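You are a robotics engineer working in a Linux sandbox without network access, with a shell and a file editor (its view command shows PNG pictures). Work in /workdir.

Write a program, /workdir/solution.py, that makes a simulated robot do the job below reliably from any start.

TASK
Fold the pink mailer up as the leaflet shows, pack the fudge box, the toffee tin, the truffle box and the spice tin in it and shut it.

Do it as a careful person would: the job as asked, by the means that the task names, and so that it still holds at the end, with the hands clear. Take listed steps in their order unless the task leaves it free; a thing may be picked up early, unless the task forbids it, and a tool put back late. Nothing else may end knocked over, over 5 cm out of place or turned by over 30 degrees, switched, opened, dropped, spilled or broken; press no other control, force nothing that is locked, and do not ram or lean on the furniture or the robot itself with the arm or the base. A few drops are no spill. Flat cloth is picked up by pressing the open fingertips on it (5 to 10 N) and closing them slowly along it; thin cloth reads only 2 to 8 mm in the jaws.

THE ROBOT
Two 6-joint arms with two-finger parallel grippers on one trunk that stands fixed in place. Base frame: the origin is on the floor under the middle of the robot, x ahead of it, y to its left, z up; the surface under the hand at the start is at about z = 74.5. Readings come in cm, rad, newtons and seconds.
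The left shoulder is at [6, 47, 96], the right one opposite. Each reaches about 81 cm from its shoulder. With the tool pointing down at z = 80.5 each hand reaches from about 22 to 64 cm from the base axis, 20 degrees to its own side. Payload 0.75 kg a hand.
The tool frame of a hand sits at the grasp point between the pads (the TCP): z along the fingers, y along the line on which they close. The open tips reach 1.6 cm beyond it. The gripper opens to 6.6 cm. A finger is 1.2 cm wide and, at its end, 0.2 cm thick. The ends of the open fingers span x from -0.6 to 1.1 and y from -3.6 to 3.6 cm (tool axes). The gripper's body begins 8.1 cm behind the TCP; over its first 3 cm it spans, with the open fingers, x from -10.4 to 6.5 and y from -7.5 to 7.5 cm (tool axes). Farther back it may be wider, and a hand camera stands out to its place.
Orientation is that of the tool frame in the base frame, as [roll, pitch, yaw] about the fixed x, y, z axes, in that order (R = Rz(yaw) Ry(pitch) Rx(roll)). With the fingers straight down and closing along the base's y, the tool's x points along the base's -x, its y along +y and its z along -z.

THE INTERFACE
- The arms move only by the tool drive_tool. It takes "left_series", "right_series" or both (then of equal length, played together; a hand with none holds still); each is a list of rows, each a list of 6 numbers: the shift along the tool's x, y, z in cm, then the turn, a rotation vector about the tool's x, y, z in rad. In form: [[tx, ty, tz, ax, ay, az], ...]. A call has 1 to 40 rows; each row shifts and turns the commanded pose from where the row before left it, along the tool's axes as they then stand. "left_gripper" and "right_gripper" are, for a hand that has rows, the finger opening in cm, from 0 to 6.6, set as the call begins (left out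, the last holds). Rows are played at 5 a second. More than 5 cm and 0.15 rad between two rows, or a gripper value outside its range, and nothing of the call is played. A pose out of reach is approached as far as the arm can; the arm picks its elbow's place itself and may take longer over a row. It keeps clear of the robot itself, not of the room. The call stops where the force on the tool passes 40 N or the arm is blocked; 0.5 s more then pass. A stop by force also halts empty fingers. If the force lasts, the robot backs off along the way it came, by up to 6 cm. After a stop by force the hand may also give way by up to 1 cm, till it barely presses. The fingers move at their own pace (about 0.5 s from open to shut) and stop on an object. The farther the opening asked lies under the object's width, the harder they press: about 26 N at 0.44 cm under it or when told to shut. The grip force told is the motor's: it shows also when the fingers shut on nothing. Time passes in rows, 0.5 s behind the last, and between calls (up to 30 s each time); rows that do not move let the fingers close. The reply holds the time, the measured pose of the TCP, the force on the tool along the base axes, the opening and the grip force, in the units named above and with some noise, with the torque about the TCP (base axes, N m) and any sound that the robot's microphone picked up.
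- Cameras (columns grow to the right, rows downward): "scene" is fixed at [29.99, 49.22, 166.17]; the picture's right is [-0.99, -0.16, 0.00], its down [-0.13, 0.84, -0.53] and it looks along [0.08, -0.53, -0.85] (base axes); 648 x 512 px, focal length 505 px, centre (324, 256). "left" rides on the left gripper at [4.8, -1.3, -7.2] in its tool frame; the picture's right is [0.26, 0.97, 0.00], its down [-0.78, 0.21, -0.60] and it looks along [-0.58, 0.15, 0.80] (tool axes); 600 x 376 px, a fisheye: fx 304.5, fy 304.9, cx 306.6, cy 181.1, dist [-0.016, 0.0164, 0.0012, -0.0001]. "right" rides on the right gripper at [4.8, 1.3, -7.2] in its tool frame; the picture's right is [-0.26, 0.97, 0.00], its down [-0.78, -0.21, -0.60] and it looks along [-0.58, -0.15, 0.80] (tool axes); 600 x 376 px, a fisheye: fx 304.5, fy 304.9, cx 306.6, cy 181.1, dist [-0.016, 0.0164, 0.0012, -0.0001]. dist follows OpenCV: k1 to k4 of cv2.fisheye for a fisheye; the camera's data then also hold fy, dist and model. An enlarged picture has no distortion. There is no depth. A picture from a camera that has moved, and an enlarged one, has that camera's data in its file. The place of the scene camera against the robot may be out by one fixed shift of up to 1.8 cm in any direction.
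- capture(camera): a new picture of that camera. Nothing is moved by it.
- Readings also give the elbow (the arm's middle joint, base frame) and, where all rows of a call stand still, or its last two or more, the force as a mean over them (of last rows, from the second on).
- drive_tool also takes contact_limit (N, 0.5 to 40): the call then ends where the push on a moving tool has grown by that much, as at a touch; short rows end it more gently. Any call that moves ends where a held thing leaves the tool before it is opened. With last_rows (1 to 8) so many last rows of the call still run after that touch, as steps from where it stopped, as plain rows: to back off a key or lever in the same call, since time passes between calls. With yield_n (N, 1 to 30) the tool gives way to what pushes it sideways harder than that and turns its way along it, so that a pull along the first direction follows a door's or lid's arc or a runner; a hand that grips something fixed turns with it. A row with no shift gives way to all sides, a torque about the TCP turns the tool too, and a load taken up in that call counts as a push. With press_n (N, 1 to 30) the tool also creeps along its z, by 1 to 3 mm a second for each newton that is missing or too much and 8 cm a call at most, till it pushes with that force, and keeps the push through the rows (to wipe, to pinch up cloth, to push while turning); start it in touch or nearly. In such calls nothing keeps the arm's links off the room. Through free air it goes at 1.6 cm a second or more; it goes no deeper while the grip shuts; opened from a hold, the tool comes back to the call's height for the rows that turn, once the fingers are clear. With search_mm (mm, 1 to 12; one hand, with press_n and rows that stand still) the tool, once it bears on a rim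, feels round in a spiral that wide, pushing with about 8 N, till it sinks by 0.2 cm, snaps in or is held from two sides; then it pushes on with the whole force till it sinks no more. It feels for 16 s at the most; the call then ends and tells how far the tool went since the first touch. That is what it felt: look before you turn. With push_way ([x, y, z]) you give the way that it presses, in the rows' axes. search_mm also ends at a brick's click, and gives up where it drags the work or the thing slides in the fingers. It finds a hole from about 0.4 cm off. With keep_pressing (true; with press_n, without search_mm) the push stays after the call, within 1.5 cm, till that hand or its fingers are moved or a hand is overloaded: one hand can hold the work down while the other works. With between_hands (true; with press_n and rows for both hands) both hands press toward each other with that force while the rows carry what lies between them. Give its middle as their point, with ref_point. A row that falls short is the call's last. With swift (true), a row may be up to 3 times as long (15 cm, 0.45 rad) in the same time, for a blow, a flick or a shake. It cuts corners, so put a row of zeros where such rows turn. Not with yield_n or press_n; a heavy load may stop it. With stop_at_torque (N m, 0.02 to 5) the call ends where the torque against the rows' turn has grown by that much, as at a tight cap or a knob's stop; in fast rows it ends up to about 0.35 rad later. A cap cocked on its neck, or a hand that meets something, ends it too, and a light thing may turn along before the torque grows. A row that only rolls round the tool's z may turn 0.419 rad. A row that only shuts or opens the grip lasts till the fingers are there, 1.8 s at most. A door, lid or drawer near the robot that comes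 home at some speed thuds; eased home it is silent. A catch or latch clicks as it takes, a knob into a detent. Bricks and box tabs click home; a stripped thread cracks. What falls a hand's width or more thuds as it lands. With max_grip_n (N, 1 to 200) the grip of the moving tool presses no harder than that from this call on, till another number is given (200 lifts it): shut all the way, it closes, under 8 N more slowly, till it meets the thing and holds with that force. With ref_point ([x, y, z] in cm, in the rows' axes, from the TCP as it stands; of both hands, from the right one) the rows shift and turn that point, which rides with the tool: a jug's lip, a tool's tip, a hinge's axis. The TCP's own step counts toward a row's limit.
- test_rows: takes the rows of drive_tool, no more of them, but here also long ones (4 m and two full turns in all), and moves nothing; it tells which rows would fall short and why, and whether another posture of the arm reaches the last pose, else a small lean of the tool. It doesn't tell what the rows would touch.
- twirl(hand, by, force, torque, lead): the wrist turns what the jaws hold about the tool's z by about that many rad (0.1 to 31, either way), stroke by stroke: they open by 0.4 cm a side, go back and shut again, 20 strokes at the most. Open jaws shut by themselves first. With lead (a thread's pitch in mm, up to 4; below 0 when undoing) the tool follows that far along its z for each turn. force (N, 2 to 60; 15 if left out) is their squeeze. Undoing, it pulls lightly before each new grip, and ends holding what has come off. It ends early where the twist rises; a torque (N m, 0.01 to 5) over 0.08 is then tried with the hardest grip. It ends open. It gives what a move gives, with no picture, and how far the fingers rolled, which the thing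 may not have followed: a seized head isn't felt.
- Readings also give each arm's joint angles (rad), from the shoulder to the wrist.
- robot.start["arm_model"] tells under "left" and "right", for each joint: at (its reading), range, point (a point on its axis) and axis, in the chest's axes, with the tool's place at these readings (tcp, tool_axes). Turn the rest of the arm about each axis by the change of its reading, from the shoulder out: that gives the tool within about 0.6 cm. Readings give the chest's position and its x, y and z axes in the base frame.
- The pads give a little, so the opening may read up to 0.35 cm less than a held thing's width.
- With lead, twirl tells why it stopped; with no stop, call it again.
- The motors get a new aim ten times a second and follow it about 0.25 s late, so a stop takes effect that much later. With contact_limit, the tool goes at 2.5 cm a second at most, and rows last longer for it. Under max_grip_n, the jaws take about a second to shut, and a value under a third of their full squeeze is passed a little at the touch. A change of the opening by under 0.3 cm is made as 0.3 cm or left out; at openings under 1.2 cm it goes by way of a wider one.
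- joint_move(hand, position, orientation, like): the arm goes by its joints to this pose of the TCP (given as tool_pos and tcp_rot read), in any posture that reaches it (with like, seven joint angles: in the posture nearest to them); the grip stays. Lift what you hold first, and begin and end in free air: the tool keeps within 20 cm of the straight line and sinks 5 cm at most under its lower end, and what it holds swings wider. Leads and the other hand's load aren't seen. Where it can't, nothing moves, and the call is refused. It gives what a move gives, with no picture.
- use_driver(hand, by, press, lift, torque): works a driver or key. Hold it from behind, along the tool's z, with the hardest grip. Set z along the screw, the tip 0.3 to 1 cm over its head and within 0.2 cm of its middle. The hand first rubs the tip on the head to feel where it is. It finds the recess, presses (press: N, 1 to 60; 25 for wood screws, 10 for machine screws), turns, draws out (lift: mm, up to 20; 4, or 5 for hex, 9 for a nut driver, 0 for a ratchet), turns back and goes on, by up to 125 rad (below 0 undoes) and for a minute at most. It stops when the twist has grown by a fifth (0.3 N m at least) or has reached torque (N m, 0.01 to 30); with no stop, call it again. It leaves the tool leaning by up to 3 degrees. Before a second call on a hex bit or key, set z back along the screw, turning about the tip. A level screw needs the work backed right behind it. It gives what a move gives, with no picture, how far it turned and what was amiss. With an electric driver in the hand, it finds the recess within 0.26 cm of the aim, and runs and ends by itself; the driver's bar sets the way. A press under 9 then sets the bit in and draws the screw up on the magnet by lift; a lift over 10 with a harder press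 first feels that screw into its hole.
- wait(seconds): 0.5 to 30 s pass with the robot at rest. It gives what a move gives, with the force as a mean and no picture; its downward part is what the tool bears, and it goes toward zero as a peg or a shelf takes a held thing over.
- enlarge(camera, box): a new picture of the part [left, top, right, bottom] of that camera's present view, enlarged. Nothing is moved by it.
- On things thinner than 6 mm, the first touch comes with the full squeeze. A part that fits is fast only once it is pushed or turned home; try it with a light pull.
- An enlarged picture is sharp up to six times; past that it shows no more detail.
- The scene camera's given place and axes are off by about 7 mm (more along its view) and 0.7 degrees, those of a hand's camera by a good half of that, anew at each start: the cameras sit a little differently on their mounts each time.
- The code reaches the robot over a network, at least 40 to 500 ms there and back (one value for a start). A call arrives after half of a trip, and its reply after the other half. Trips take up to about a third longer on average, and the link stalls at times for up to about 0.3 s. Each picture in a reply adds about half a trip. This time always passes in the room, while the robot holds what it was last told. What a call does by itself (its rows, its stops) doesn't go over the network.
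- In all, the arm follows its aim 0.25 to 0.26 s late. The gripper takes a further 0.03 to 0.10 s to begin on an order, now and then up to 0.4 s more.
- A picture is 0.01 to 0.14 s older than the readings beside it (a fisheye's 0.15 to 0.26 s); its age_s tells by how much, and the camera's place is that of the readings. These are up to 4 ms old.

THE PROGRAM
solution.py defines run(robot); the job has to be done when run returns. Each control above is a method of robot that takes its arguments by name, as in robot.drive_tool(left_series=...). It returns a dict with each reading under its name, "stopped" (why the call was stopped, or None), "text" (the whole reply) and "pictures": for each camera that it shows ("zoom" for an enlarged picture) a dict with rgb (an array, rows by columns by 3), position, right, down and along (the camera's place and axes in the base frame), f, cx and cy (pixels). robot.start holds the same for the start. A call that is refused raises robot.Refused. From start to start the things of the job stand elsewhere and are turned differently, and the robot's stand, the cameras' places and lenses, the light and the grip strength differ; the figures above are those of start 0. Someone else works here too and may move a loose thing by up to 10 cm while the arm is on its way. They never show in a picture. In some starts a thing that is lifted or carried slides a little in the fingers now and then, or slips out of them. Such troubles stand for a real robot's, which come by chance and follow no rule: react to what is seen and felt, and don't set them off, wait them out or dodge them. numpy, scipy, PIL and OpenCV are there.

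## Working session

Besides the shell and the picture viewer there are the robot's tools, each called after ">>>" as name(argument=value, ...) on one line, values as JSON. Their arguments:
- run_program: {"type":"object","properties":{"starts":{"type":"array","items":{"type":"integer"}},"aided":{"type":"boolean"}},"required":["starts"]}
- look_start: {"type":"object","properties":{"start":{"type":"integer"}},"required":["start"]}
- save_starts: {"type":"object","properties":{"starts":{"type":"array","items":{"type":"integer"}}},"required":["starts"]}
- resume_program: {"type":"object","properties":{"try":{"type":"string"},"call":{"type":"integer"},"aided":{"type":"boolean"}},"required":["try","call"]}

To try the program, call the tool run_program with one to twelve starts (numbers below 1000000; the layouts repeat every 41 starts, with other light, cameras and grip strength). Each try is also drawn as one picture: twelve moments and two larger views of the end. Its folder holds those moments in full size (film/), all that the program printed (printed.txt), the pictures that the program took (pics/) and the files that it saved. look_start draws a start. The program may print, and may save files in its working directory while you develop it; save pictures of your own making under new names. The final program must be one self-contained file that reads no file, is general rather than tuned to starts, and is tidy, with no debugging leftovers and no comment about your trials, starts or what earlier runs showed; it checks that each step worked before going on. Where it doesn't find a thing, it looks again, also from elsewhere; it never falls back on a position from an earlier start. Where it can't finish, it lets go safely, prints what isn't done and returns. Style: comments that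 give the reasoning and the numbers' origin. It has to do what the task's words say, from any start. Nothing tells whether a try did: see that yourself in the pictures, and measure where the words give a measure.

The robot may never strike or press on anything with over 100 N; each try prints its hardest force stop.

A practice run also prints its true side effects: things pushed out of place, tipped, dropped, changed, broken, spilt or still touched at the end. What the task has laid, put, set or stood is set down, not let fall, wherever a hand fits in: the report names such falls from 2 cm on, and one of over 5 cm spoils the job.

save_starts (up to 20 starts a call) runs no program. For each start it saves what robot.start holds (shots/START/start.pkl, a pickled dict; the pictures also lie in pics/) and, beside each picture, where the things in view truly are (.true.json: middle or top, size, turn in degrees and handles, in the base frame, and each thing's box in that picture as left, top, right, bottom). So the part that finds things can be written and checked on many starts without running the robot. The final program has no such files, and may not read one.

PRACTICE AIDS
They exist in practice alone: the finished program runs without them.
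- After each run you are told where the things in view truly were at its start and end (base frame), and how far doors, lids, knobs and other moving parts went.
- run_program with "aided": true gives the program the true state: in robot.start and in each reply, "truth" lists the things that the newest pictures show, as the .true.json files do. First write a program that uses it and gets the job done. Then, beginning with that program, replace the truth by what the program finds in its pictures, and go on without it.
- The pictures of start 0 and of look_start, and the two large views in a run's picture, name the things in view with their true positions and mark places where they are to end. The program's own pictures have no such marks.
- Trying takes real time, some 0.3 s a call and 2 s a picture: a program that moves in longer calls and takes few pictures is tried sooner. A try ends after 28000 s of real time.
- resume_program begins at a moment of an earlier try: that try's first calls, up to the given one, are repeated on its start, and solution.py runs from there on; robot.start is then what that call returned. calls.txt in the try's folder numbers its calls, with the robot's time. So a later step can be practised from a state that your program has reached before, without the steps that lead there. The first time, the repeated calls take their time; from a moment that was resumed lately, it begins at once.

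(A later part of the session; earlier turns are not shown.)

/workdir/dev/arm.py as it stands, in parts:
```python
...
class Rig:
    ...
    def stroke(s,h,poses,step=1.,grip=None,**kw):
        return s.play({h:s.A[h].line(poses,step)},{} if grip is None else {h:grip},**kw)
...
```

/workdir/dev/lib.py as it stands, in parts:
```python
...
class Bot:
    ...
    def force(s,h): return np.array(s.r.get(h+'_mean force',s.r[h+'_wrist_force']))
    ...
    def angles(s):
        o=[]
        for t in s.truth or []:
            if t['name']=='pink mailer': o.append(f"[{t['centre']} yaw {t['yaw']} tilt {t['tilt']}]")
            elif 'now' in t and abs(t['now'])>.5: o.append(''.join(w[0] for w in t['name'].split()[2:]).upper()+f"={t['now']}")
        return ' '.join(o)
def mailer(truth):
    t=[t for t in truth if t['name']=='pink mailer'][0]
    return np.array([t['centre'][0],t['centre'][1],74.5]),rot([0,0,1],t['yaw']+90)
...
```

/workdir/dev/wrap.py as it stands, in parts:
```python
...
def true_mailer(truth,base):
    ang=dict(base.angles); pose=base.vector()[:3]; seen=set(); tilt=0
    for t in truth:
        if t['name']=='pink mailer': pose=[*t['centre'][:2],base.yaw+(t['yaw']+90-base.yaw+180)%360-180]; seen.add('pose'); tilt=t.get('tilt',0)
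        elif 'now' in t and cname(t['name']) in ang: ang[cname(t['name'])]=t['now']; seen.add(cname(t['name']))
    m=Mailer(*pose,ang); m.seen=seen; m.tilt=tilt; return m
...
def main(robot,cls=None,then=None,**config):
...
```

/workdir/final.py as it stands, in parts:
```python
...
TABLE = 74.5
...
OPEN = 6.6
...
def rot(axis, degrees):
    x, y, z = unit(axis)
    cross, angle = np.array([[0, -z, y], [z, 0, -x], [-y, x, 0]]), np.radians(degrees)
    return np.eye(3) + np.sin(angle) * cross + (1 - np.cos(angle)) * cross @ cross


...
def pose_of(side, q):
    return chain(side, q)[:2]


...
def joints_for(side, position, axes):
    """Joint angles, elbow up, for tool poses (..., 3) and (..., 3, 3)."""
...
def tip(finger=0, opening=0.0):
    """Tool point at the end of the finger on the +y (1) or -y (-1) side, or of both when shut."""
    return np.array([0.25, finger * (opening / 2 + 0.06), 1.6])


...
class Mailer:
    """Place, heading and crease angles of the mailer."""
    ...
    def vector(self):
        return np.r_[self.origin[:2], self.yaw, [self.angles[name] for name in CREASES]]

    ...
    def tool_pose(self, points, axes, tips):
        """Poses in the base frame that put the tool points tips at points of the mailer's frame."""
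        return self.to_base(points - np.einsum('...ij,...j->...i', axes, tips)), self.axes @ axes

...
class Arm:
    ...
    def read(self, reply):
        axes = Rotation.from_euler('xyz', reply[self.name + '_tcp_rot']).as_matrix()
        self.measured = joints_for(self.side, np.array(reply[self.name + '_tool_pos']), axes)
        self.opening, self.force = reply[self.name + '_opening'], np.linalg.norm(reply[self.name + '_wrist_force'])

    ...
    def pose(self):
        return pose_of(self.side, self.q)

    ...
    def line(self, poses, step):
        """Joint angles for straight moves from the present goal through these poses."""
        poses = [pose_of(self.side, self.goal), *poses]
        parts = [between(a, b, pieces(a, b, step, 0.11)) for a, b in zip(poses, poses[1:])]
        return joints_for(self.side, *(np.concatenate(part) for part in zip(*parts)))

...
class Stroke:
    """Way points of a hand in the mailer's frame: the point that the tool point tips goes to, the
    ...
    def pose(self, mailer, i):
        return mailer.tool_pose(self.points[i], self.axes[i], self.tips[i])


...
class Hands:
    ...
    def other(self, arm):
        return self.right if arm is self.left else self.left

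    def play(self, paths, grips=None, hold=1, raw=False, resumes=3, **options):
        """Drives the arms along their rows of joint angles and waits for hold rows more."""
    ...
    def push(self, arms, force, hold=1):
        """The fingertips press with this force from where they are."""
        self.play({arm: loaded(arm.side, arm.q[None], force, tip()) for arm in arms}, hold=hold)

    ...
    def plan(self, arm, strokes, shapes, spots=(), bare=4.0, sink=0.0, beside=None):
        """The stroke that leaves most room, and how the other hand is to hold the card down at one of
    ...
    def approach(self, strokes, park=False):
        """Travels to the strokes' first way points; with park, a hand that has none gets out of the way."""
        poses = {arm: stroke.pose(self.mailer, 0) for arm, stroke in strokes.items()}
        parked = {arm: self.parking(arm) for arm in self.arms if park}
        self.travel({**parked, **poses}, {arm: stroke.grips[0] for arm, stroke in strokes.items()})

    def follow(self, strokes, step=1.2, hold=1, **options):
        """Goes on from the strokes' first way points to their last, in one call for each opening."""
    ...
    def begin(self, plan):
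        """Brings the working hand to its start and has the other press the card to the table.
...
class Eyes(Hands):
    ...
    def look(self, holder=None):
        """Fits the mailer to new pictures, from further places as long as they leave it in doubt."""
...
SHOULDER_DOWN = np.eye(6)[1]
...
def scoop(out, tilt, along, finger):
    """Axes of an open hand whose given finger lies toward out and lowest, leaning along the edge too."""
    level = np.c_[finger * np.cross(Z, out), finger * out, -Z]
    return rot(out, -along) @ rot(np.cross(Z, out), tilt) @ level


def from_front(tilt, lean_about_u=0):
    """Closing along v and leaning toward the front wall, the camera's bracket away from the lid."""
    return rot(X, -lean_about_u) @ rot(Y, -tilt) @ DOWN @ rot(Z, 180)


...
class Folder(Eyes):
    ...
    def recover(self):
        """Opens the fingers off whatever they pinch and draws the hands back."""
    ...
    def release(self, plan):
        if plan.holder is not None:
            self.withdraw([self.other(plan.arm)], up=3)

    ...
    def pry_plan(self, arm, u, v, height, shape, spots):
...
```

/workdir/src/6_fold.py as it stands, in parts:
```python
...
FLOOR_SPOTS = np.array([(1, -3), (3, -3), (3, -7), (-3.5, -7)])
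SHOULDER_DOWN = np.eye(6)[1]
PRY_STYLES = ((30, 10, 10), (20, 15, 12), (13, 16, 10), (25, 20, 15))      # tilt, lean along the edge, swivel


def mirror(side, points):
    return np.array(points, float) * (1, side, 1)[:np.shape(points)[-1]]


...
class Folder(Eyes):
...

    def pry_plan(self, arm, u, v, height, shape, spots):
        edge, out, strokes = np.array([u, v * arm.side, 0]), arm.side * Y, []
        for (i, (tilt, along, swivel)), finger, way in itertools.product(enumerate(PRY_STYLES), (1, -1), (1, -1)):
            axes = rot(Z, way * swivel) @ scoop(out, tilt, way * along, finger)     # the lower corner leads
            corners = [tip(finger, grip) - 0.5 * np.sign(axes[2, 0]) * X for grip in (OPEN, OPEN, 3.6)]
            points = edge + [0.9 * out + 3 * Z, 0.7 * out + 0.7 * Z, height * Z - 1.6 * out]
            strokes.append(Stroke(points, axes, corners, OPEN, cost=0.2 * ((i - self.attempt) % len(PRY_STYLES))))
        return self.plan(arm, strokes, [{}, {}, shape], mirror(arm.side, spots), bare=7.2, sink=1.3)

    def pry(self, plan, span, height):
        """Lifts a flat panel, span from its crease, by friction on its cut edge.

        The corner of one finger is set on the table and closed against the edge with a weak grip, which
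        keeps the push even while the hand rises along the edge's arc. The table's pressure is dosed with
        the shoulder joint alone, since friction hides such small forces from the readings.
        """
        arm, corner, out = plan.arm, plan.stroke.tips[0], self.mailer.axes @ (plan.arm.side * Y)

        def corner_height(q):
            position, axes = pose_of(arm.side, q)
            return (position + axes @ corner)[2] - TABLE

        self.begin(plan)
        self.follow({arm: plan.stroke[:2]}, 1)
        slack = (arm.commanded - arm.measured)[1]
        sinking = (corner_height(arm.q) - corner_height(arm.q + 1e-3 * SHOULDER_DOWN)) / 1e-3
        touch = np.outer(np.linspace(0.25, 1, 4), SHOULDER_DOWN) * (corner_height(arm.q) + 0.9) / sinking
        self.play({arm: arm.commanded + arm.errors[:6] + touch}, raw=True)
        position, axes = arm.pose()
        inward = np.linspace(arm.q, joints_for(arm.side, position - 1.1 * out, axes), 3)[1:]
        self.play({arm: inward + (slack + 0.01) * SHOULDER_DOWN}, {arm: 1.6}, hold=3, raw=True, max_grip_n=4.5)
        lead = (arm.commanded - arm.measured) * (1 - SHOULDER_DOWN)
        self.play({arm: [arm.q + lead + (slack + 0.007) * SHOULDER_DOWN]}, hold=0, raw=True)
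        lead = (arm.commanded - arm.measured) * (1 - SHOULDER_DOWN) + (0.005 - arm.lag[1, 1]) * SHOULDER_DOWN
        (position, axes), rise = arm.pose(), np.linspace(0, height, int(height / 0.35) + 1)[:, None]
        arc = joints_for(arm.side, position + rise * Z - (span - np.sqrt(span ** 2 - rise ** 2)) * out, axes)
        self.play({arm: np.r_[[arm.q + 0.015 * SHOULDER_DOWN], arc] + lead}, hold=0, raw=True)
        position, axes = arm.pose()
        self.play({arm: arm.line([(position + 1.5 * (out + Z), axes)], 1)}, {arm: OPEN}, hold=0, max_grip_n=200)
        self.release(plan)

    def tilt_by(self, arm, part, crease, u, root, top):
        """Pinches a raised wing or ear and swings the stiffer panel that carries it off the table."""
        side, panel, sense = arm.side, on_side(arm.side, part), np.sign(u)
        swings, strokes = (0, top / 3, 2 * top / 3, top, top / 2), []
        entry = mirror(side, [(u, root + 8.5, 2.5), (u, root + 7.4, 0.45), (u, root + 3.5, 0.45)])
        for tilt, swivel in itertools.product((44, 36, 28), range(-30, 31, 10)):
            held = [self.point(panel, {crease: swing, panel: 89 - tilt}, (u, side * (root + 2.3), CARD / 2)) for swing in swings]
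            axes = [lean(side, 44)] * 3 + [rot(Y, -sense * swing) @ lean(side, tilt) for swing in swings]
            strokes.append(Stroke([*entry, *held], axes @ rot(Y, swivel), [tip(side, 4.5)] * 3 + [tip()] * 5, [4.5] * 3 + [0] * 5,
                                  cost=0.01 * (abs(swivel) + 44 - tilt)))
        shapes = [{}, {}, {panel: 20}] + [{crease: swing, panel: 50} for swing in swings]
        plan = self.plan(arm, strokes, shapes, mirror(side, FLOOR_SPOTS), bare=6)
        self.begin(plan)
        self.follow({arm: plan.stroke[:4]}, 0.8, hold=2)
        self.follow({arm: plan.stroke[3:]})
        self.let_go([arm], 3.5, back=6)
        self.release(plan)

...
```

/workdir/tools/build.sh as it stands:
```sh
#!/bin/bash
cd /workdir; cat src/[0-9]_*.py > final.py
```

View /workdir/pics/a.png

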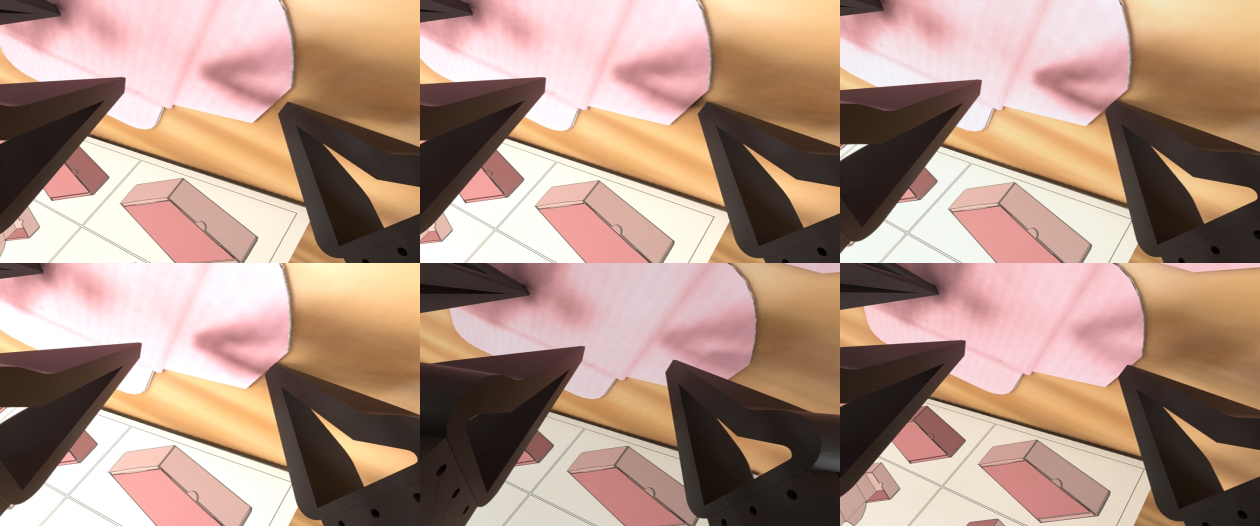

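```bash
cd /workdir; cat > dev/prytest.py <<'E'
from wrap import *
from final import *
def one(s,arm,name,u,v,span,style,N,height,finger,way,shift=1.1,pre=0.01,steps=1):
    tilt,along,swivel=style; out=arm.side*Y; edge=np.array([u,v*arm.side,0])
    axes=rot(Z,way*swivel)@scoop(out,tilt,way*along,finger); corner=tip(finger,OPEN)-0.5*np.sign(axes[2,0])*X
    st=Stroke(edge+[0.9*out+3*Z,0.7*out+0.7*Z],axes,corner,OPEN); out=s.mailer.axes@out
    def ch(q):
        p,a=pose_of(arm.side,q); return (p+a@corner)[2]-TABLE
    s.approach({arm:st}); s.follow({arm:st},1)
    slack=(arm.commanded-arm.measured)[1]; sinking=(ch(arm.q)-ch(arm.q+1e-3*SHOULDER_DOWN))/1e-3
    s.play({arm:arm.commanded+arm.errors[:6]+np.outer(np.linspace(.25,1,4),SHOULDER_DOWN)*(ch(arm.q)+.9)/sinking},raw=True); z0=ch(arm.q)
    p,a=arm.pose(); inward=np.linspace(arm.q,joints_for(arm.side,p-shift*out,a),3)[1:]
    s.play({arm:inward+(slack+pre)*SHOULDER_DOWN},{arm:1.6},hold=3,raw=True,max_grip_n=N); g1=arm.opening
    lead=(arm.commanded-arm.measured)*(1-SHOULDER_DOWN)
    s.play({arm:[arm.q+lead+(slack+.007)*SHOULDER_DOWN]},hold=0,raw=True); g2=arm.opening; z1=ch(arm.q); j1=(arm.measured-arm.commanded)[0]*1e3
    lead=(arm.commanded-arm.measured)*(1-SHOULDER_DOWN)-0.025*SHOULDER_DOWN
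    (p,a),rise=arm.pose(),np.linspace(0,height,int(height/.35)+1)[:,None]
    arc=joints_for(arm.side,p+rise*Z-(span-np.sqrt(span**2-rise**2))*out,a); R=[]
    for part in np.array_split(np.r_[[arm.q+.015*SHOULDER_DOWN],arc]+lead,steps):
        s.play({arm:part},hold=0,raw=True); s.robot.enlarge(camera=arm.name,box=[110,70,500,314]); T=true_mailer(s.robot.truth,s.mailer)
        R.append(f"dz{ch(arm.q)-z0:.2f} g{arm.opening:.1f} "+'/'.join(f"{T.angles[n]:.1f}{'' if n in T.seen else '?'}" for n in name))
    d=T.vector()[:3]-s.T0.vector()[:3]; s.T0=T; s.mailer=Mailer(*(s.mailer.vector()[:3]+d),s.mailer.angles)
    print(style,N,finger,way,f'z{z0:.2f},{z1:.2f} g{g1:.1f},{g2:.1f} j1 {j1:.0f} |',*R,'| moved',d)
    p,a=arm.pose(); s.play({arm:arm.line([(p+1.5*(out+Z),a)],1)},{arm:OPEN},hold=0,max_grip_n=200)
def series(s,arm,name,u,v,span,height,spots,trials,**k):
    s.attempt=0; plan=s.pry_plan(arm,u,v,3.2,{},spots); s.begin(plan); h=s.other(arm)
    finger=int(np.sign(plan.stroke.tips[0][1])); way=1 if (plan.stroke.axes[0][:,2]@np.cross(Z,arm.side*Y))>0 else -1
    for w in (1,-1):
        if np.allclose(rot(Z,w*10)@scoop(arm.side*Y,30,w*10,finger),plan.stroke.axes[0]): way=w
    s.robot.enlarge(camera=arm.name,box=[110,70,500,314]); s.T0=true_mailer(s.robot.truth,s.mailer); print(name,'holder',h.force.round(),plan.holder.points[0])
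    for style,N,*more in trials:
        try: one(s,arm,name,u,v,span,style,N,height,finger,way*(more[0] if more else 1),**k)
        except Setback as e: print(style,N,'setback',str(e)[:50]); s.recover(); s.look(); s.begin(plan)
    s.release(plan)
E
cat > solution.py <<'E'
import sys; sys.path.insert(0,'/workdir/dev')
from prytest import *
def go(s):
    styles=[(30,10,10),(13,10,10),(13,16,10),(20,15,12),(6,12,15),(13,20,25),(40,15,15),(20,0,0),(13,8,35)]
    series(s,s.left,['left wing'],17.6,13.05,4.9,1.15,[(17.6,v) for v in (3,0,-3,-6)],[(st,4.5) for st in styles]+[(st,7.9) for st in styles[:4]]+[(st,4.5,-1) for st in styles[:3]])
def run(robot): main(robot,then=go)
E
```

```text
(no output)
```

>>> resume_program(try="runs/109_start5", call=28, aided=true)

```text
start 5: the program ran to its end; ended at 261 s after 147 calls; force stops 1, the hardest at 40 N; side effects: none; picture: runs/112_start5/film.png
truly, at the start (base frame, cm): pink mailer middle [33.4, -2.4, 74.6], turned -93.0 degrees; fudge box middle [41.5, 40.4, 76.3], turned 143.0 degrees; pink mailer inside top [33.8, -2.4, 74.8], turned -93.0 degrees; toffee tin middle [35.6, 33.6, 76.3], turned 132.0 degrees; truffle box middle [34.4, -45.9, 76.3], turned 6.0 degrees; spice tin middle [34.0, -36.9, 76.3], turned -5.0 degrees; pink mailer left outer wall middle [34.2, 9.8, 74.6], turned to -0.0 degrees (shut 90.0, open 0.0); pink mailer left wall top middle [34.4, 13.1, 74.6], turned to 0.0 degrees (shut 90.0, open 0.0); pink mailer left inner wall middle [34.6, 16.2, 74.6], turned to 0.0 degrees (shut 90.0, open 0.0); pink mailer left front ear middle [25.7, 9.6, 74.6], turned to -0.0 degrees (shut 90.0, open 0.0); pink mailer left back ear middle [42.5, 8.6, 74.6], turned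 to 0.0 degrees (shut 90.0, open 0.0); pink mailer right inner wall middle [32.3, -21.0, 74.6], turned to 0.0 degrees (shut 90.0, open 0.0); pink mailer right wall top middle [32.5, -17.8, 74.6], turned to 0.0 degrees (shut 90.0, open 0.0); pink mailer front wall middle [24.9, -1.9, 74.6], turned to 0.0 degrees (shut 90.0, open 0.0); pink mailer back wall middle [42.0, -2.9, 74.6], turned to -0.0 degrees (shut 90.0, open 0.0); pink mailer right outer wall middle [32.7, -14.6, 74.6], turned to -0.0 degrees (shut 90.0, open 0.0)
truly, at the end (base frame, cm): pink mailer middle [33.1, -2.1, 74.7], turned -97.0 degrees; fudge box middle [41.5, 40.4, 76.3], turned 143.0 degrees; pink mailer inside top [33.5, -2.2, 74.8], turned -97.0 degrees; toffee tin middle [35.6, 33.6, 76.3], turned 132.0 degrees; truffle box middle [34.4, -45.9, 76.3], turned 6.0 degrees; spice tin middle [34.0, -36.9, 76.3], turned -5.0 degrees; pink mailer lid middle [49.9, -4.1, 74.6], turned to 0.0 degrees (shut 90.0, open 0.0); pink mailer left lid wing middle [51.2, 6.2, 74.7], turned to 1.2 degrees (shut 90.0, open 0.0); pink mailer tuck flap middle [57.9, -5.0, 74.7], turned to 0.1 degrees (shut 90.0, open 0.0); pink mailer back wall middle [41.6, -3.1, 74.7], turned to -0.0 degrees (shut 90.0, open 0.0); pink mailer right lid wing middle [48.8, -14.3, 74.7], turned to 0.1 degrees (shut 90.0, open 0.0); pink mailer left back ear middle [42.8, 8.3, 74.7], turned to 0.1 degrees (shut 90.0, open 0.0); pink mailer right back ear middle [40.1, -14.5, 74.7], turned to 0.1 degrees (shut 90.0, open 0.0); pink mailer left outer wall middle [34.5, 10.1, 74.7], turned to -0.0 degrees (shut 90.0, open 0.0); pink mailer left wall top middle [34.9, 13.3, 74.7], turned to 0.0 degrees (shut 90.0, open 0.0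); pink mailer left inner wall middle [35.2, 16.4, 74.7], turned to 0.0 degrees (shut 90.0, open 0.0)
truly, parts that move: pink mailer left outer wall turns from 90 (shut) to 0 (open) degrees: -0 at the start, -0 to -0 on the way, -0 at the end; pink mailer left wall top turns from 90 (shut) to 0 (open) degrees: 0 at the start, 0 to 0 on the way, 0 at the end; pink mailer left inner wall turns from 90 (shut) to 0 (open) degrees: 0 at the start, 0 to 0 on the way, 0 at the end; pink mailer left front ear turns from 90 (shut) to 0 (open) degrees: -0 at the start, -0 to -0 on the way, 0 at the end; pink mailer left back ear turns from 90 (shut) to 0 (open) degrees: 0 at the start, 0 to 0.1 on the way, 0.1 at the end; pink mailer right inner wall turns from 90 (shut) to 0 (open) degrees: 0 at the start, 0 to 0 on the way, -0 at the end; pink mailer right wall top turns from 90 (shut) to 0 (open) degrees: 0 at the start, 0 to 0 on the way, -0 at the end; pink mailer front wall turns from 90 (shut) to 0 (open) degrees: 0 at the start, 0 to 0 on the way, 0 at the end
resumed 28 0.015 raise_back_wall [33.7,-2.5,-4] 
['left wing'] holder 28.0 [17.6  0.   0.3]
(30, 10, 10) 4.5 1 1 z0.18,-0.11 g5.2,5.2 j1 18 | dz0.12 g5.0 6.2 | moved [ 0.1  0.  -1. ]
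(13, 10, 10) 4.5 1 1 z0.17,0.09 g5.8,5.8 j1 14 | dz-0.02 g5.6 1.6 | moved [0. 0. 0.]
(13, 16, 10) 4.5 1 1 z0.19,0.09 g5.7,5.7 j1 12 | dz0.03 g5.4 3.2 | moved [0. 0. 0.]
(20, 15, 12) 4.5 1 1 z0.21,0.06 g5.8,5.8 j1 14 | dz0.05 g5.2 4.6 | moved [0. 0. 0.]
(6, 12, 15) 4.5 1 1 z0.16,0.15 g5.9,6.0 j1 11 | dz0.06 g5.6 2.1 | moved [0. 0. 0.]
(13, 20, 25) 4.5 1 1 z0.24,0.16 g6.0,6.0 j1 11 | dz0.23 g5.5 5.6 | moved [0. 0. 0.]
(40, 15, 15) 4.5 1 1 z0.25,-0.50 g4.8,4.2 j1 20 | dz-0.26 g3.6 8.4 | moved [0.  0.1 0. ]
(20, 0, 0) 4.5 1 1 z0.16,-0.06 g5.4,5.4 j1 14 | dz0.17 g4.8 5.9 | moved [0. 0. 0.]
(13, 8, 35) 4.5 1 1 z0.17,0.10 g6.0,6.0 j1 12 | dz0.01 g5.8 2.0 | moved [0.1 0.  0. ]
(30, 10, 10) 7.9 1 1 z0.19,-0.40 g5.0,4.2 j1 23 | dz-0.41 g3.4 7.5 | moved [ 0.  0. -1.]
   NOTE 117 ['stopped in row 1 (left hand): the force on the tool passed its limit at 40 N (the readings are from after the ']
(13, 10, 10) 7.9 setback stopped in row 1 (left hand): the force on the too
   anchor left [  0   9  12   6 -25   3] [ -1   8  10  13   0 -11]
 125 t179 [33.7,-2.2,-6]  | 0.66  
(13, 16, 10) 7.9 1 1 z0.18,-0.09 g4.8,3.7 j1 14 | dz-0.29 g2.2 1.4 | moved [ 0.1  0.1 -1. ]
(20, 15, 12) 7.9 1 1 z0.20,-0.17 g5.1,4.1 j1 13 | dz-0.53 g2.4 1.9 | moved [ 0.  0. -1.]
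(30, 10, 10) 4.5 setback a pose is out of reach
 151 t219 [33.5,-2.2,-7]  | 0.63  
(13, 10, 10) 4.5 setback a pose is out of reach
 161 t236 [33.3,-2.2,-7] LF=0 | 0.68  
(13, 16, 10) 4.5 setback a pose is out of reach
 171 t252 [33.0,-2.1,-7] LF=0 | 0.73
```

```bash
cd /workdir; cat > solution.py <<'E'
import sys; sys.path.insert(0,'/workdir/dev')
from prytest import *
def go(s):
    styles=[(30,10,10),(13,10,10),(20,15,12),(13,20,25),(40,15,15),(20,0,0)]
    series(s,s.left,['left wing'],17.6,13.05,4.9,2.4,[(17.6,v) for v in (3,0,-3,-6)],[(st,4.5) for st in styles],steps=4)
def run(robot): main(robot,then=go)
E
```

```text
(no output)
```

>>> resume_program(try="runs/109_start5", call=28, aided=true)

```text
start 5: the program ran to its end; ended at 142 s after 89 calls; force stops 0; side effects: none; picture: runs/113_start5/film.png
truly, at the start (base frame, cm): pink mailer middle [33.4, -2.4, 74.6], turned -93.0 degrees; fudge box middle [41.5, 40.4, 76.3], turned 143.0 degrees; pink mailer inside top [33.8, -2.4, 74.8], turned -93.0 degrees; toffee tin middle [35.6, 33.6, 76.3], turned 132.0 degrees; truffle box middle [34.4, -45.9, 76.3], turned 6.0 degrees; spice tin middle [34.0, -36.9, 76.3], turned -5.0 degrees; pink mailer left outer wall middle [34.2, 9.8, 74.6], turned to -0.0 degrees (shut 90.0, open 0.0); pink mailer left wall top middle [34.4, 13.1, 74.6], turned to 0.0 degrees (shut 90.0, open 0.0); pink mailer left inner wall middle [34.6, 16.2, 74.6], turned to 0.0 degrees (shut 90.0, open 0.0); pink mailer left front ear middle [25.7, 9.6, 74.6], turned to -0.0 degrees (shut 90.0, open 0.0); pink mailer left back ear middle [42.5, 8.6, 74.6], turned to 0.0 degrees (shut 90.0, open 0.0); pink mailer right inner wall middle [32.3, -21.0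, 74.6], turned to 0.0 degrees (shut 90.0, open 0.0); pink mailer right wall top middle [32.5, -17.8, 74.6], turned to 0.0 degrees (shut 90.0, open 0.0); pink mailer front wall middle [24.9, -1.9, 74.6], turned to 0.0 degrees (shut 90.0, open 0.0); pink mailer back wall middle [42.0, -2.9, 74.6], turned to -0.0 degrees (shut 90.0, open 0.0); pink mailer right outer wall middle [32.7, -14.6, 74.6], turned to -0.0 degrees (shut 90.0, open 0.0)
truly, at the end (base frame, cm): pink mailer middle [33.5, -2.4, 74.7], turned -94.0 degrees; fudge box middle [41.5, 40.4, 76.3], turned 143.0 degrees; pink mailer inside top [33.9, -2.4, 74.8], turned -94.0 degrees; toffee tin middle [35.6, 33.6, 76.3], turned 132.0 degrees; truffle box middle [34.4, -45.9, 76.3], turned 6.0 degrees; spice tin middle [34.0, -36.9, 76.3], turned -5.0 degrees; pink mailer left lid wing middle [51.2, 6.6, 75.6], turned to 25.1 degrees (shut 90.0, open 0.0); pink mailer lid middle [50.4, -3.5, 74.6], turned to 0.0 degrees (shut 90.0, open 0.0); pink mailer tuck flap middle [58.4, -4.1, 74.7], turned to 0.1 degrees (shut 90.0, open 0.0); pink mailer back wall middle [42.1, -3.0, 74.7], turned to -0.0 degrees (shut 90.0, open 0.0); pink mailer right lid wing middle [49.8, -13.8, 74.7], turned to 0.1 degrees (shut 90.0, open 0.0); pink mailer left back ear middle [42.7, 8.5, 74.7], turned to 0.0 degrees (shut 90.0, open 0.0); pink mailer right back ear middle [41.1, -14.4, 74.7], turned to 0.0 degrees (shut 90.0, open 0.0); pink mailer left outer wall middle [34.4, 9.9, 74.7], turned to 0.0 degrees (shut 90.0, open 0.0); pink mailer left wall top middle [34.6, 13.1, 74.7], turned to -0.0 degrees (shut 90.0, open 0.0); pink mailer left inner wall middle [34.8, 16.3, 74.7], turned to -0.0 degrees (shut 90.0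, open 0.0)
truly, parts that move: pink mailer left outer wall turns from 90 (shut) to 0 (open) degrees: -0 at the start, -0 to -0 on the way, 0 at the end; pink mailer left wall top turns from 90 (shut) to 0 (open) degrees: 0 at the start, 0 to 0 on the way, -0 at the end; pink mailer left inner wall turns from 90 (shut) to 0 (open) degrees: 0 at the start, 0 to 0 on the way, -0 at the end; pink mailer left front ear turns from 90 (shut) to 0 (open) degrees: -0 at the start, -0 to -0 on the way, -0 at the end; pink mailer left back ear turns from 90 (shut) to 0 (open) degrees: 0 at the start, 0 to 0 on the way, 0 at the end; pink mailer right inner wall turns from 90 (shut) to 0 (open) degrees: 0 at the start, 0 to 0 on the way, 0 at the end; pink mailer right wall top turns from 90 (shut) to 0 (open) degrees: 0 at the start, 0 to 0 on the way, 0 at the end; pink mailer front wall turns from 90 (shut) to 0 (open) degrees: 0 at the start, 0 to 0 on the way, 0 at the end
resumed 28 0.015 raise_back_wall [33.7,-2.5,-4] 
['left wing'] holder 31.0 [17.6  0.   0.3]
(30, 10, 10) 4.5 1 1 z0.18,-0.10 g5.4,5.4 j1 16 | dz-0.22 g5.1 1.8 dz-0.08 g5.1 3.6 dz0.50 g4.7 11.2 dz2.17 g1.6 0.0 | moved [ 0.  0. -1.]
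(13, 10, 10) 4.5 1 1 z0.18,0.09 g5.9,5.9 j1 15 | dz-0.12 g5.9 0.0 dz-0.10 g5.9 0.3 dz0.46 g5.6 7.0 dz0.79 g5.6 11.0 | moved [0. 0. 0.]
(20, 15, 12) 4.5 1 1 z0.22,0.05 g5.5,5.5 j1 14 | dz-0.18 g5.5 0.2 dz-0.12 g5.5 1.1 dz0.54 g5.2 9.7 dz1.23 g5.0 18.2 | moved [0. 0. 0.]
(13, 20, 25) 4.5 1 1 z0.22,0.15 g5.8,5.8 j1 11 | dz-0.08 g5.8 2.7 dz0.02 g5.5 4.1 dz0.50 g5.2 10.2 dz1.01 g5.2 16.5 | moved [0. 0. 0.]
(40, 15, 15) 4.5 1 1 z0.21,-0.99 g4.3,2.5 j1 10 | dz-1.27 g1.6 24.0 dz-0.95 g1.6 28.3 dz-0.24 g1.6 36.6 dz0.28 g1.6 42.1 | moved [0. 0. 0.]
(20, 0, 0) 4.5 1 1 z0.14,-0.33 g4.8,3.6 j1 9 | dz-0.32 g2.3 41.9 dz-0.28 g1.7 43.4 dz-0.06 g1.7 45.7 dz0.78 g1.7 54.9 | moved [0. 0. 0.]
```

```bash
cd /workdir
python3 - <<'E'
p='src/6_fold.py'; s=open(p).read()
a=s.index("    def pry_plan(self"); b=s.index("    def tilt_by(self")
s=s[:a]+'''    def pry_plan(self, arm, u, v, height, shape, spots):
        """Two goes at an edge: the first leaves it a little off the table, so that the second, with the
        finger laid flatter, slides under it."""
        edge, out, strokes = np.array([u, v * arm.side, 0]), arm.side * Y, []
        points = edge + [0.9 * out + 3 * Z, 0.7 * out + 0.7 * Z, height * Z - 1.6 * out]
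        for (i, styles), finger, way in itertools.product(enumerate(PRY_STYLES), (1, -1), (1, -1)):
            axes = [rot(Z, way * swivel) @ scoop(out, tilt, way * along, finger) for tilt, along, swivel in styles]
            corners = [tip(finger, grip) - 0.5 * np.sign(each[2, 0]) * X for each in axes for grip in (OPEN, OPEN, 3.6)]
            strokes.append(Stroke([*points, *points], np.repeat(axes, 3, 0), corners, OPEN,
                                  cost=0.2 * ((i - self.attempt) % len(PRY_STYLES))))
        return self.plan(arm, strokes, [{}, {}, shape] * 2, mirror(arm.side, spots), bare=7.2, sink=1.3)

    def pry(self, plan, span, height):
        self.begin(plan)
        self.lift_edge(plan.arm, plan.stroke[:2], span, height)
        self.approach({plan.arm: plan.stroke[3:]})
        self.lift_edge(plan.arm, plan.stroke[3:5], span, height - 1)
        self.release(plan)

    def lift_edge(self, arm, stroke, span, height):
        """Lifts a flat panel, span from its crease, by friction on its cut edge.

        The lower corner of one finger is set on the table and closed against the edge with a weak grip,
        which keeps the push even while the hand rises along the edge's arc. The table's pressure is dosed
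        with the shoulder joint alone, since friction hides such small forces from the readings.
        """
        out = self.mailer.axes @ (arm.side * Y)

        def corner_height(q):
            position, axes = pose_of(arm.side, q)
            return (position + axes @ stroke.tips[0])[2] - TABLE

        self.follow({arm: stroke}, 1)
        slack = (arm.commanded - arm.measured)[1]
        sinking = (corner_height(arm.q) - corner_height(arm.q + 1e-3 * SHOULDER_DOWN)) / 1e-3
        touch = np.outer(np.linspace(0.25, 1, 4), SHOULDER_DOWN) * (corner_height(arm.q) + 0.9) / sinking
        self.play({arm: arm.commanded + arm.errors[:6] + touch}, raw=True)
        position, axes = arm.pose()
        inward = np.linspace(arm.q, joints_for(arm.side, position - 1.1 * out, axes), 3)[1:]
        self.play({arm: inward + (slack + 0.01) * SHOULDER_DOWN}, {arm: 1.6}, hold=3, raw=True, max_grip_n=4.5)
        lead = (arm.commanded - arm.measured) * (1 - SHOULDER_DOWN)
        self.play({arm: [arm.q + lead + (slack + 0.007) * SHOULDER_DOWN]}, hold=0, raw=True)
        lead = (arm.commanded - arm.measured) * (1 - SHOULDER_DOWN) + (slack - SHOULDER_PLAY) * SHOULDER_DOWN
        (position, axes), rise = arm.pose(), np.linspace(0, height, int(height / 0.35) + 1)[:, None]
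        arc = joints_for(arm.side, position + 1.15 * rise * Z - (span - np.sqrt(span ** 2 - rise ** 2)) * out, axes)
        self.play({arm: np.r_[[arm.q + 0.015 * SHOULDER_DOWN], arc] + lead}, hold=0, raw=True)
        position, axes = arm.pose()
        self.play({arm: arm.line([(position + 1.5 * (out + Z), axes)], 1)}, {arm: OPEN}, hold=0, max_grip_n=200)

'''+s[b:]
s=s.replace("""SHOULDER_DOWN = np.eye(6)[1]
PRY_STYLES = ((30, 10, 10), (20, 15, 12), (13, 16, 10), (25, 20, 15))      # tilt, lean along the edge, swivel
""","""SHOULDER_DOWN, SHOULDER_PLAY = np.eye(6)[1], 0.045      # rad between the aims at which it sinks and rises
# Tilt, lean along the edge and swivel of the hand in the two goes of a pry.
PRY_STYLES = (((20, 15, 12), (40, 15, 15)), ((13, 20, 25), (33, 10, 10)), ((13, 10, 10), (25, 20, 15)))
""")
s=s.replace("range(-30, 31, 10)):\n            held","range(-40, 41, 10)):\n            held")
open(p,'w').write(s)
E
tools/build.sh; tools/py tools/dry.py 5 0 3 2>&1 | cut -c1-1500
```

```text
== 5
pry 0 l0.5 r0.6:     ? left card 3.6@6/19 fixed 8.4@1/39 joint -0.7@6/4 other 8.6@6/0 hold [ 1.  -3.   0.3] [0.1]
   at ['lift_lid', 'op', 'tilt_by', 'begin']
tilt_by 1 l22.0: Trying again: no room for the move
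    ? left card -1.0@3/9 fixed 3.2@1/39 joint 0.1@9/4 other 19.7@11/0 hold [  2.  -17.5   0.3] [0.4]
    ? right card -0.9@4/21 fixed 3.6@1/38 joint 2.6@2/2 other 20.2@3/0 hold [ 2.  17.5  0.3] [0.4]
sweep_plan 2 l2.8 r1.7:     ? left card -1.4@12/31 fixed 5.3@0/39 joint 2.6@1/2 other 17.9@9/0 hold [  2.  -17.5   0.3] [0.2]
    ? right card -1.4@11/42 fixed 7.8@0/38 joint 4.7@1/2 other 17.2@9/0 hold [ 2.  17.5  0.3] [0.2]
bend_back 0 l2.0 r1.9: drag 0: pry 0 l0.7 r0.4: tilt_by 1 r0.7: bend_front_plan 2 l1.1 r1.1: fold_ear 0 l0.8: fold_ear 0 l0.8: fold_ear 0 r0.6: fold_ear 0 r0.5: lift_side 0 l0.3: lift_side 1 l0.5: lift_side 0 r0.3: lift_side 1 r0.5: turn 0: turn 0 r1.1 r0.1: turn 0:     ? right card 0.8@9/42 fixed 3.8@0/30 joint -0.1@8/5 other 1.9@11/0 None
   at ['op', 'lock_second_side', 'lock_side', 'roll_in', 'follow', 'play', 'play', 'orders']
turn 0 r22047.1: Trying again: out of the right arm's reach
pack_item 0: pack_item 0: pack_item 0: pack_item 0: fold_wings 0:    at ['work_on_lid', 'op', 'crease_flap', 'push_flap', 'approach', 'travel']
crease_flap 1 l0.7: Trying again: a pose is out of reach
press_wings_in 2: tuck_flap 3 l0.6: press_lid 4: END 265 695.8
 cpu 13
== 0
pry 0 l0.5 r0.7: tilt_by 1 l1.2:     ? left card -0.8@3/9 fixed 2.7@1/39 joint -2.5@1/2 other 20.0@11/0 hold [  2.  -17.5   0.3] [0.4]
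sweep_plan 2 l29.7 r1.5:     ? left card -1.4@12/31 fixed 5.7@14/37 joint 1.5@1/2 other 17.9@9/0 hold [  2.  -17.5   0.3] [0.2]
    ? right card -1.4@11/42 fixed 4.7@14/31 joint 4.8@1/2 other 17.2@9/0 hold [ 2.  17.5  0.3] [0.2]
bend_back 0 l2.1 r1.9: drag 0: pry 0 l0.7 r0.4: tilt_by 1 r0.7: bend_front_plan 2 l1.2 r1.1: fold_ear 0 l1.1: fold_ear 0 l0.7: fold_ear 0 r0.6: fold_ear 0 r0.5: lift_side 0 l0.3: lift_side 1 l0.3: lift_side 0 r0.2: lift_side 1 r0.3: turn 0: turn 0 r1.1 r0.1: turn 0:     ? right card 0.8@9/42 fixed 7.3@12/38 joint -0.1@8/5 other 1.9@11/0 None
   at ['op', 'lock_second_side', 'lock_side', 'roll_in', 'follow', 'play', 'play', 'orders']
turn 0 r22047.1: Trying again: out of the right arm's reach
pack_item 0: pack_item 0: pack_item 0: pack_item 0: fold_wings 0:    at ['work_on_lid', 'op', 'crease_flap', 'push_flap', 'approach', 'travel']
crease_flap 1 l0.7: Trying again: a pose is out of reach
press_wings_in 2: tuck_flap 3 l0.6: press_lid 4: END 273 723.4
 cpu 15
== 3
pry 0 l0.5 r0.6: tilt_by 1 l0.5:     ? left card -0.8@3/9 fixed 3.2@1/39 joint -2.5@1/2 other 20.0@11/0 hold [  2.  -17.5   0.3] [0.4]
    ? right card -0.3@11/23 fixed 4.3@1/24 joint -0.3@9/6 other 19.0@10/0 hold [ 2.  17.5  0.3] [0.4]
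   at ['lift_lid', 'begin']
sweep_plan 2 l29.4 r22047.7: Trying again: no room for the move
    ? left card -1.4@12/31 fixed 4.7@0/39 joint -2.4@0/2 other 17.9@9/0 hold [  2.  -17.5   0.3] [0.2]
    ? right card -1.4@11/42 fixed 3.7@14/24 joint 5.0@6/5 other 17.2@9/0 hold [ 2.  17.5  0.3] [0.2]
bend_back 0 l29.1 r1.9: drag 0: pry 0 l0.7 r0.4: tilt_by 1 r0.7: bend_front_plan 2 l1.2 r1.1: fold_ear 0 l0.8: fold_ear 0 l0.7: fold_ear 0 r0.6: fold_ear 0 r0.5: lift_side 0 l0.2: lift_side 1 l0.3: lift_side 0 r0.2: lift_side 1 r0.3: turn 0: turn 0 r1.1 r0.1: turn 0:     ? right card 0.8@9/42 fixed 6.1@0/37 joint -0.1@8/5 other 1.9@11/0 None
   at ['op', 'lock_second_side', 'lock_side', 'roll_in', 'follow', 'play', 'play', 'orders']
turn 0 r22047.1: Trying again: out of the right arm's reach
pack_item 0: pack_item 0: pack_item 0: pack_item 0: fold_wings 0:    at ['work_on_lid', 'op', 'crease_flap', 'push_flap', 'approach', 'travel']
crease_flap 1 l0.7: Trying again: a pose is out of reach
press_wings_in 2: tuck_flap 3 l0.6: press_lid 4: END 271 719.6
 cpu 16
```

```bash
cd /workdir; cat > /tmp/a.py <<'E'
from wrap import *
from final import *
st=pickle.load(open('/workdir/shots/5/start.pkl','rb'))
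print([ (j['range']) for j in st['arm_model']['right']['joints']] if 'joints' in st['arm_model']['right'] else st['arm_model']['right'])
np.set_printoptions(precision=2)
m=Mailer(39.5,0,0); side=-1
for first,last in((0,21),(28,28),(14,14)):
  print(first,last)
  for v,w,tilt in((20,4,38),(12.5,8.4,45),(6.8,7.3,44),(6.2,5.9,30),(5.8,4.5,14),(6.4,.9,0)):
    R=from_front(np.interp(tilt,(10,32),(last,first)),side*tilt); print(joints_for(-1,*m.tool_pose(np.array([1.6,side*v,w]),R,tip(side,3.7))))
E
tools/py /tmp/a.py; grep -n "def roll" -A22 dev/job.py | cut -c1-330 | head -60
```

```text
{'at': [0.7004, 0.09547, 0.0, 1.5146, -0.00035, 1.54252, 0.699], 'range': [[-3.05433, 3.05433], [-1.81514, 1.22173], [0.0, 0.0], [0.03491, 3.10669], [-3.05433, 3.05433], [-1.8326, 2.19911], [-3.05433, 3.05433]], 'point': [[6.0, -47.0, -4.81], [6.0, -47.0, 0.0], [6.0, -47.0, 0.0], [12.72, -41.34, 29.3], [28.0, -28.46, 28.51], [35.64, -22.02, 28.12], [35.55, -22.09, 17.65]], 'axis': [[0.0, 0.0, 1.0], [-0.6445, 0.7646, 0.0], [0.0, 0.0, 0.0], [-0.6445, 0.7646, 0.0], [0.764, 0.644, -0.0391], [-0.6445, 0.7646, -0.0004], [-0.008, -0.0072, -0.9999]], 'slides': [False, False, False, False, False, False, False], 'tcp': [35.48, -22.16, 8.15], 'tool_axes': [[-1.0, -0.0006, 0.0073], [-0.0007, 1.0, -0.0072], [-0.0072, -0.0072, -0.9999]]}
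0 21
[0.34 0.52 2.03 1.13 0.7  2.54]
[0.47 0.5  1.93 1.24 0.73 2.63]
[0.6  0.59 1.8  1.22 0.66 2.77]
[ 0.69  0.59  1.69  0.7   0.6  -2.97]
[ 0.88  0.59  1.68 -0.17  0.51 -2.1 ]
[ 0.96  0.72  1.55 -0.46  0.71 -1.85]
28 28
[0.51 0.45 2.35 2.59 0.49 1.28]
[0.67 0.4  2.24 2.65 0.43 1.43]
[0.8  0.5  2.08 2.87 0.33 1.31]
[ 0.88  0.51  1.95 -1.83  0.08 -0.33]
[ 0.95  0.57  1.77 -0.72  0.41 -1.52]
[ 1.    0.71  1.62 -0.7   0.66 -1.61]
14 14
[0.4  0.45 2.21 1.69 0.48 2.06]
[0.56 0.42 2.11 1.73 0.48 2.22]
[0.69 0.51 1.97 1.73 0.38 2.33]
[ 0.77  0.53  1.84  0.68  0.29 -2.91]
[ 0.86  0.6   1.64 -0.06  0.56 -2.21]
[ 0.92  0.74  1.47 -0.27  0.8  -2.05]
185:    def roll(b,h,g=5.4):
186-        a=b.A[h]; s=a.s; n='LR'[s<0]
187-        K=np.array([(24,2.5,40),(23.5,.6,40),(20.5,.6,40),(19,1.6,40),(17.5,4,40),(15,7,40),(12,8.6,40),
188-           (10,9,40),(7.5,8.6,38),(5.6,7.2,32),(5.2,5.6,22),(5.6,4,12),(6.1,2.8,3),(8.95-g/2,2,0)])
189-        P=np.c_[0*K[:,0],K[:,0]*s,K[:,1]]; R=np.array([lean(s,x) for x in K[:,2]]); t=np.array([tip()]*7+[tip(-s,g)]*7)
190-        tell=lambda k:b.look(f'{k} {a.open}',h,t[k],P=(0,9*s,4),rad=7,keep=True)
191-        b.travel(h,b.at(P[0],R[0],t[0]),0); j=1
192-        for k in(4,6,8,9,10,11,13):
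193-            assert b.follow(h,P[j:k+1],R[j:k+1],t[j:k+1],1.,grip=g if j>6 else None); j=k+1; tell(k)
194-        b.play({h:a.qd[None]},{h:0},hold=4); tell(k)
195-        b.play({h:a.qd[None]},{h:4},hold=2); tell(k); b.rise(h,by=8); b.look('off',P=(0,9*s,4),rad=7)
196-    def thread(b,h,P,Rs,ts,gs,angs,bare=4.,cost=0,stiff=3.,sink=0):
197-        """for each way point one of the n ways, so that the hand keeps room and turns little"""
198-        a=b.A[h]; n,k=np.shape(Rs)[:2]; P,ts,gs=np.broadcast_to(P,(n,k,3)),np.broadcast_to(ts,(n,k,3)),np.broadcast_to(gs,k); Rs=np.asarray(Rs)
199-        o=b.A[OTHER[h]]; OB,ro=arm_balls(o.s,o.q,o.g); rated=[b.rate(h,P[:,j:j+1],Rs[:,j:j+1],ts[:,j:j+1],gs[j],angs[j:j+1],bare,sink) for j in range(k)]
200-        parts=np.array([np.c_[p,ball_gap(B,r,OB[0]+o.dp,ro)-.7] for p,B,r in rated]); C=np.exp(-parts/1.2).sum(2)+cost
201-        R=b.M@Rs; Q=a.ik(b.O+P@b.M.T-np.einsum('nkij,nkj->nki',R,ts),R); best=C[0]; back=[]
202-        for j in range(1,k):
203-            D=best[:,None]+stiff*((Q[:,None,j-1]-Q[None,:,j])**2).sum(2); back.append(D.argmin(0)); best=D.min(0)+C[j]
204-        I=[best.argmin()]
205-        for B in back[::-1]: I.insert(0,B[I[0]])
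206-        J=np.arange(k); print('  thread',parts[J,I].min(0)); return I,P[I,J],Rs[I,J],ts[I,J]
207-    def turn(b,h,goal,to):
--
264:    def roll2(b,h,s,first=0,fs=(0,180),als=range(-10,41,5)):
265-        a=b.A[h]; n='LR'[s<0]; g=3.7
266-        # inner tip v, w, tilt, opening, load, OW, WT, IW
267-        K=np.array([(23.5,3,30,0,0,5,8,2),(23,.55,30,0,0,5,8,2),(20.3,.55,30,0,0,5,8,2),(19,1.7,32,0,0,10,12,4),(17.5,4,38,0,0,18,25,10),(15,7,42,0,0,25,40,15),(12.5,8.4,45,0,1,45,40,15),(10,8.6,45,0,2,70,35,12),
268-          (10,8.6,45,g,2,70,35,12),(8,8.3,45,g,3,90,35,12),(6.8,7.3,44,g,4,90,50,15),(6.2,5.9,30,g,4,90,75,20),(5.8,4.5,14,g,3,90,90,30),(5.7,3.3,3,g,2,90,90,45),(6.4,2.8,0,3,1,90,90,55),(6.4,.9,0,3,1,90,90,65),(8.4,1.2,0,1,0,90,88,88)])
269-        if first: K[first,:2]=(11,7.7); K[:first]=K[first]; K[:first,0]+=5; K[:first,1]=7.3
270-        angs=[{n+'OW':c[5],n+'WT':c[6],n+'IW':c[7]} for c in K]
271-        ways=[(f,al,u) for f in fs for al in als for u in(1.6,)]
272-        P=np.array([np.c_[0*K[:,0]+u,K[:,0]*s,K[:,1]] for f,al,u in ways]); Rs=np.array([[rot(X,-s*x)@rot(Y,-al)@DOWN@rot(Z,f) for x in K[:,2]] for f,al,u in ways])
273-        ts=np.array([[tip(-s if f==0 else s,x) for x in K[:,3]] for f,al,u in ways])
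274-        I,P,R,t=b.thread(h,P,Rs,ts,K[:,3],angs,bare=9.5); print([ways[i][:2] for i in I])
275-        tell=lambda k:b.peek(f'{k}',h,t[k],w=200)
276-        b.travel(h,b.at(P[0],R[0],t[0]),K[0,3]); j=1; last=b.at(P[0],R[0],t[0])
277-        for k in(5,7,9,11,13,14,15,16)[2*bool(first):]:
278-            Q=[]
279-            for i in range(j,k+1):
280-                q=a.line([b.at(P[i],R[i],t[i])],1.,last); last=b.at(P[i],R[i],t[i]); Q+=list(loaded(a.s,q,np.outer(np.linspace(K[i-1,4],K[i,4],len(q)+1)[1:],-s*b.M[:,1]),t[i]))
281-            assert b.play({h:np.array(Q)},{h:K[k,3]}); j=k+1; tell(k)
282-        b.play({h:a.qd[None]},{h:0},hold=4); tell(k); print(a.open)
283-        b.play({h:a.q[None]},{h:4},hold=2); tell(k); p,Q=a.pose(); b.stroke(h,[(p-8*Q[:,2],Q)],2); b.look('off',P=(0,9*s,4),rad=7)
284-    def wing(b,sd,om,lam,be=10,tl=0,back=0,r=7.4,l=2.8):
285-        F=frames({'BW':89,'LID':lam,'LR'[sd<0]+'WG':om})['LR'[sd<0]+'WG']
286-        z=-np.array([np.cos(np.radians(be)),sd*np.sin(np.radians(be)),0]); R=rot(np.cross(z,Z),tl)@axes(z,y=-sd*Z)
```

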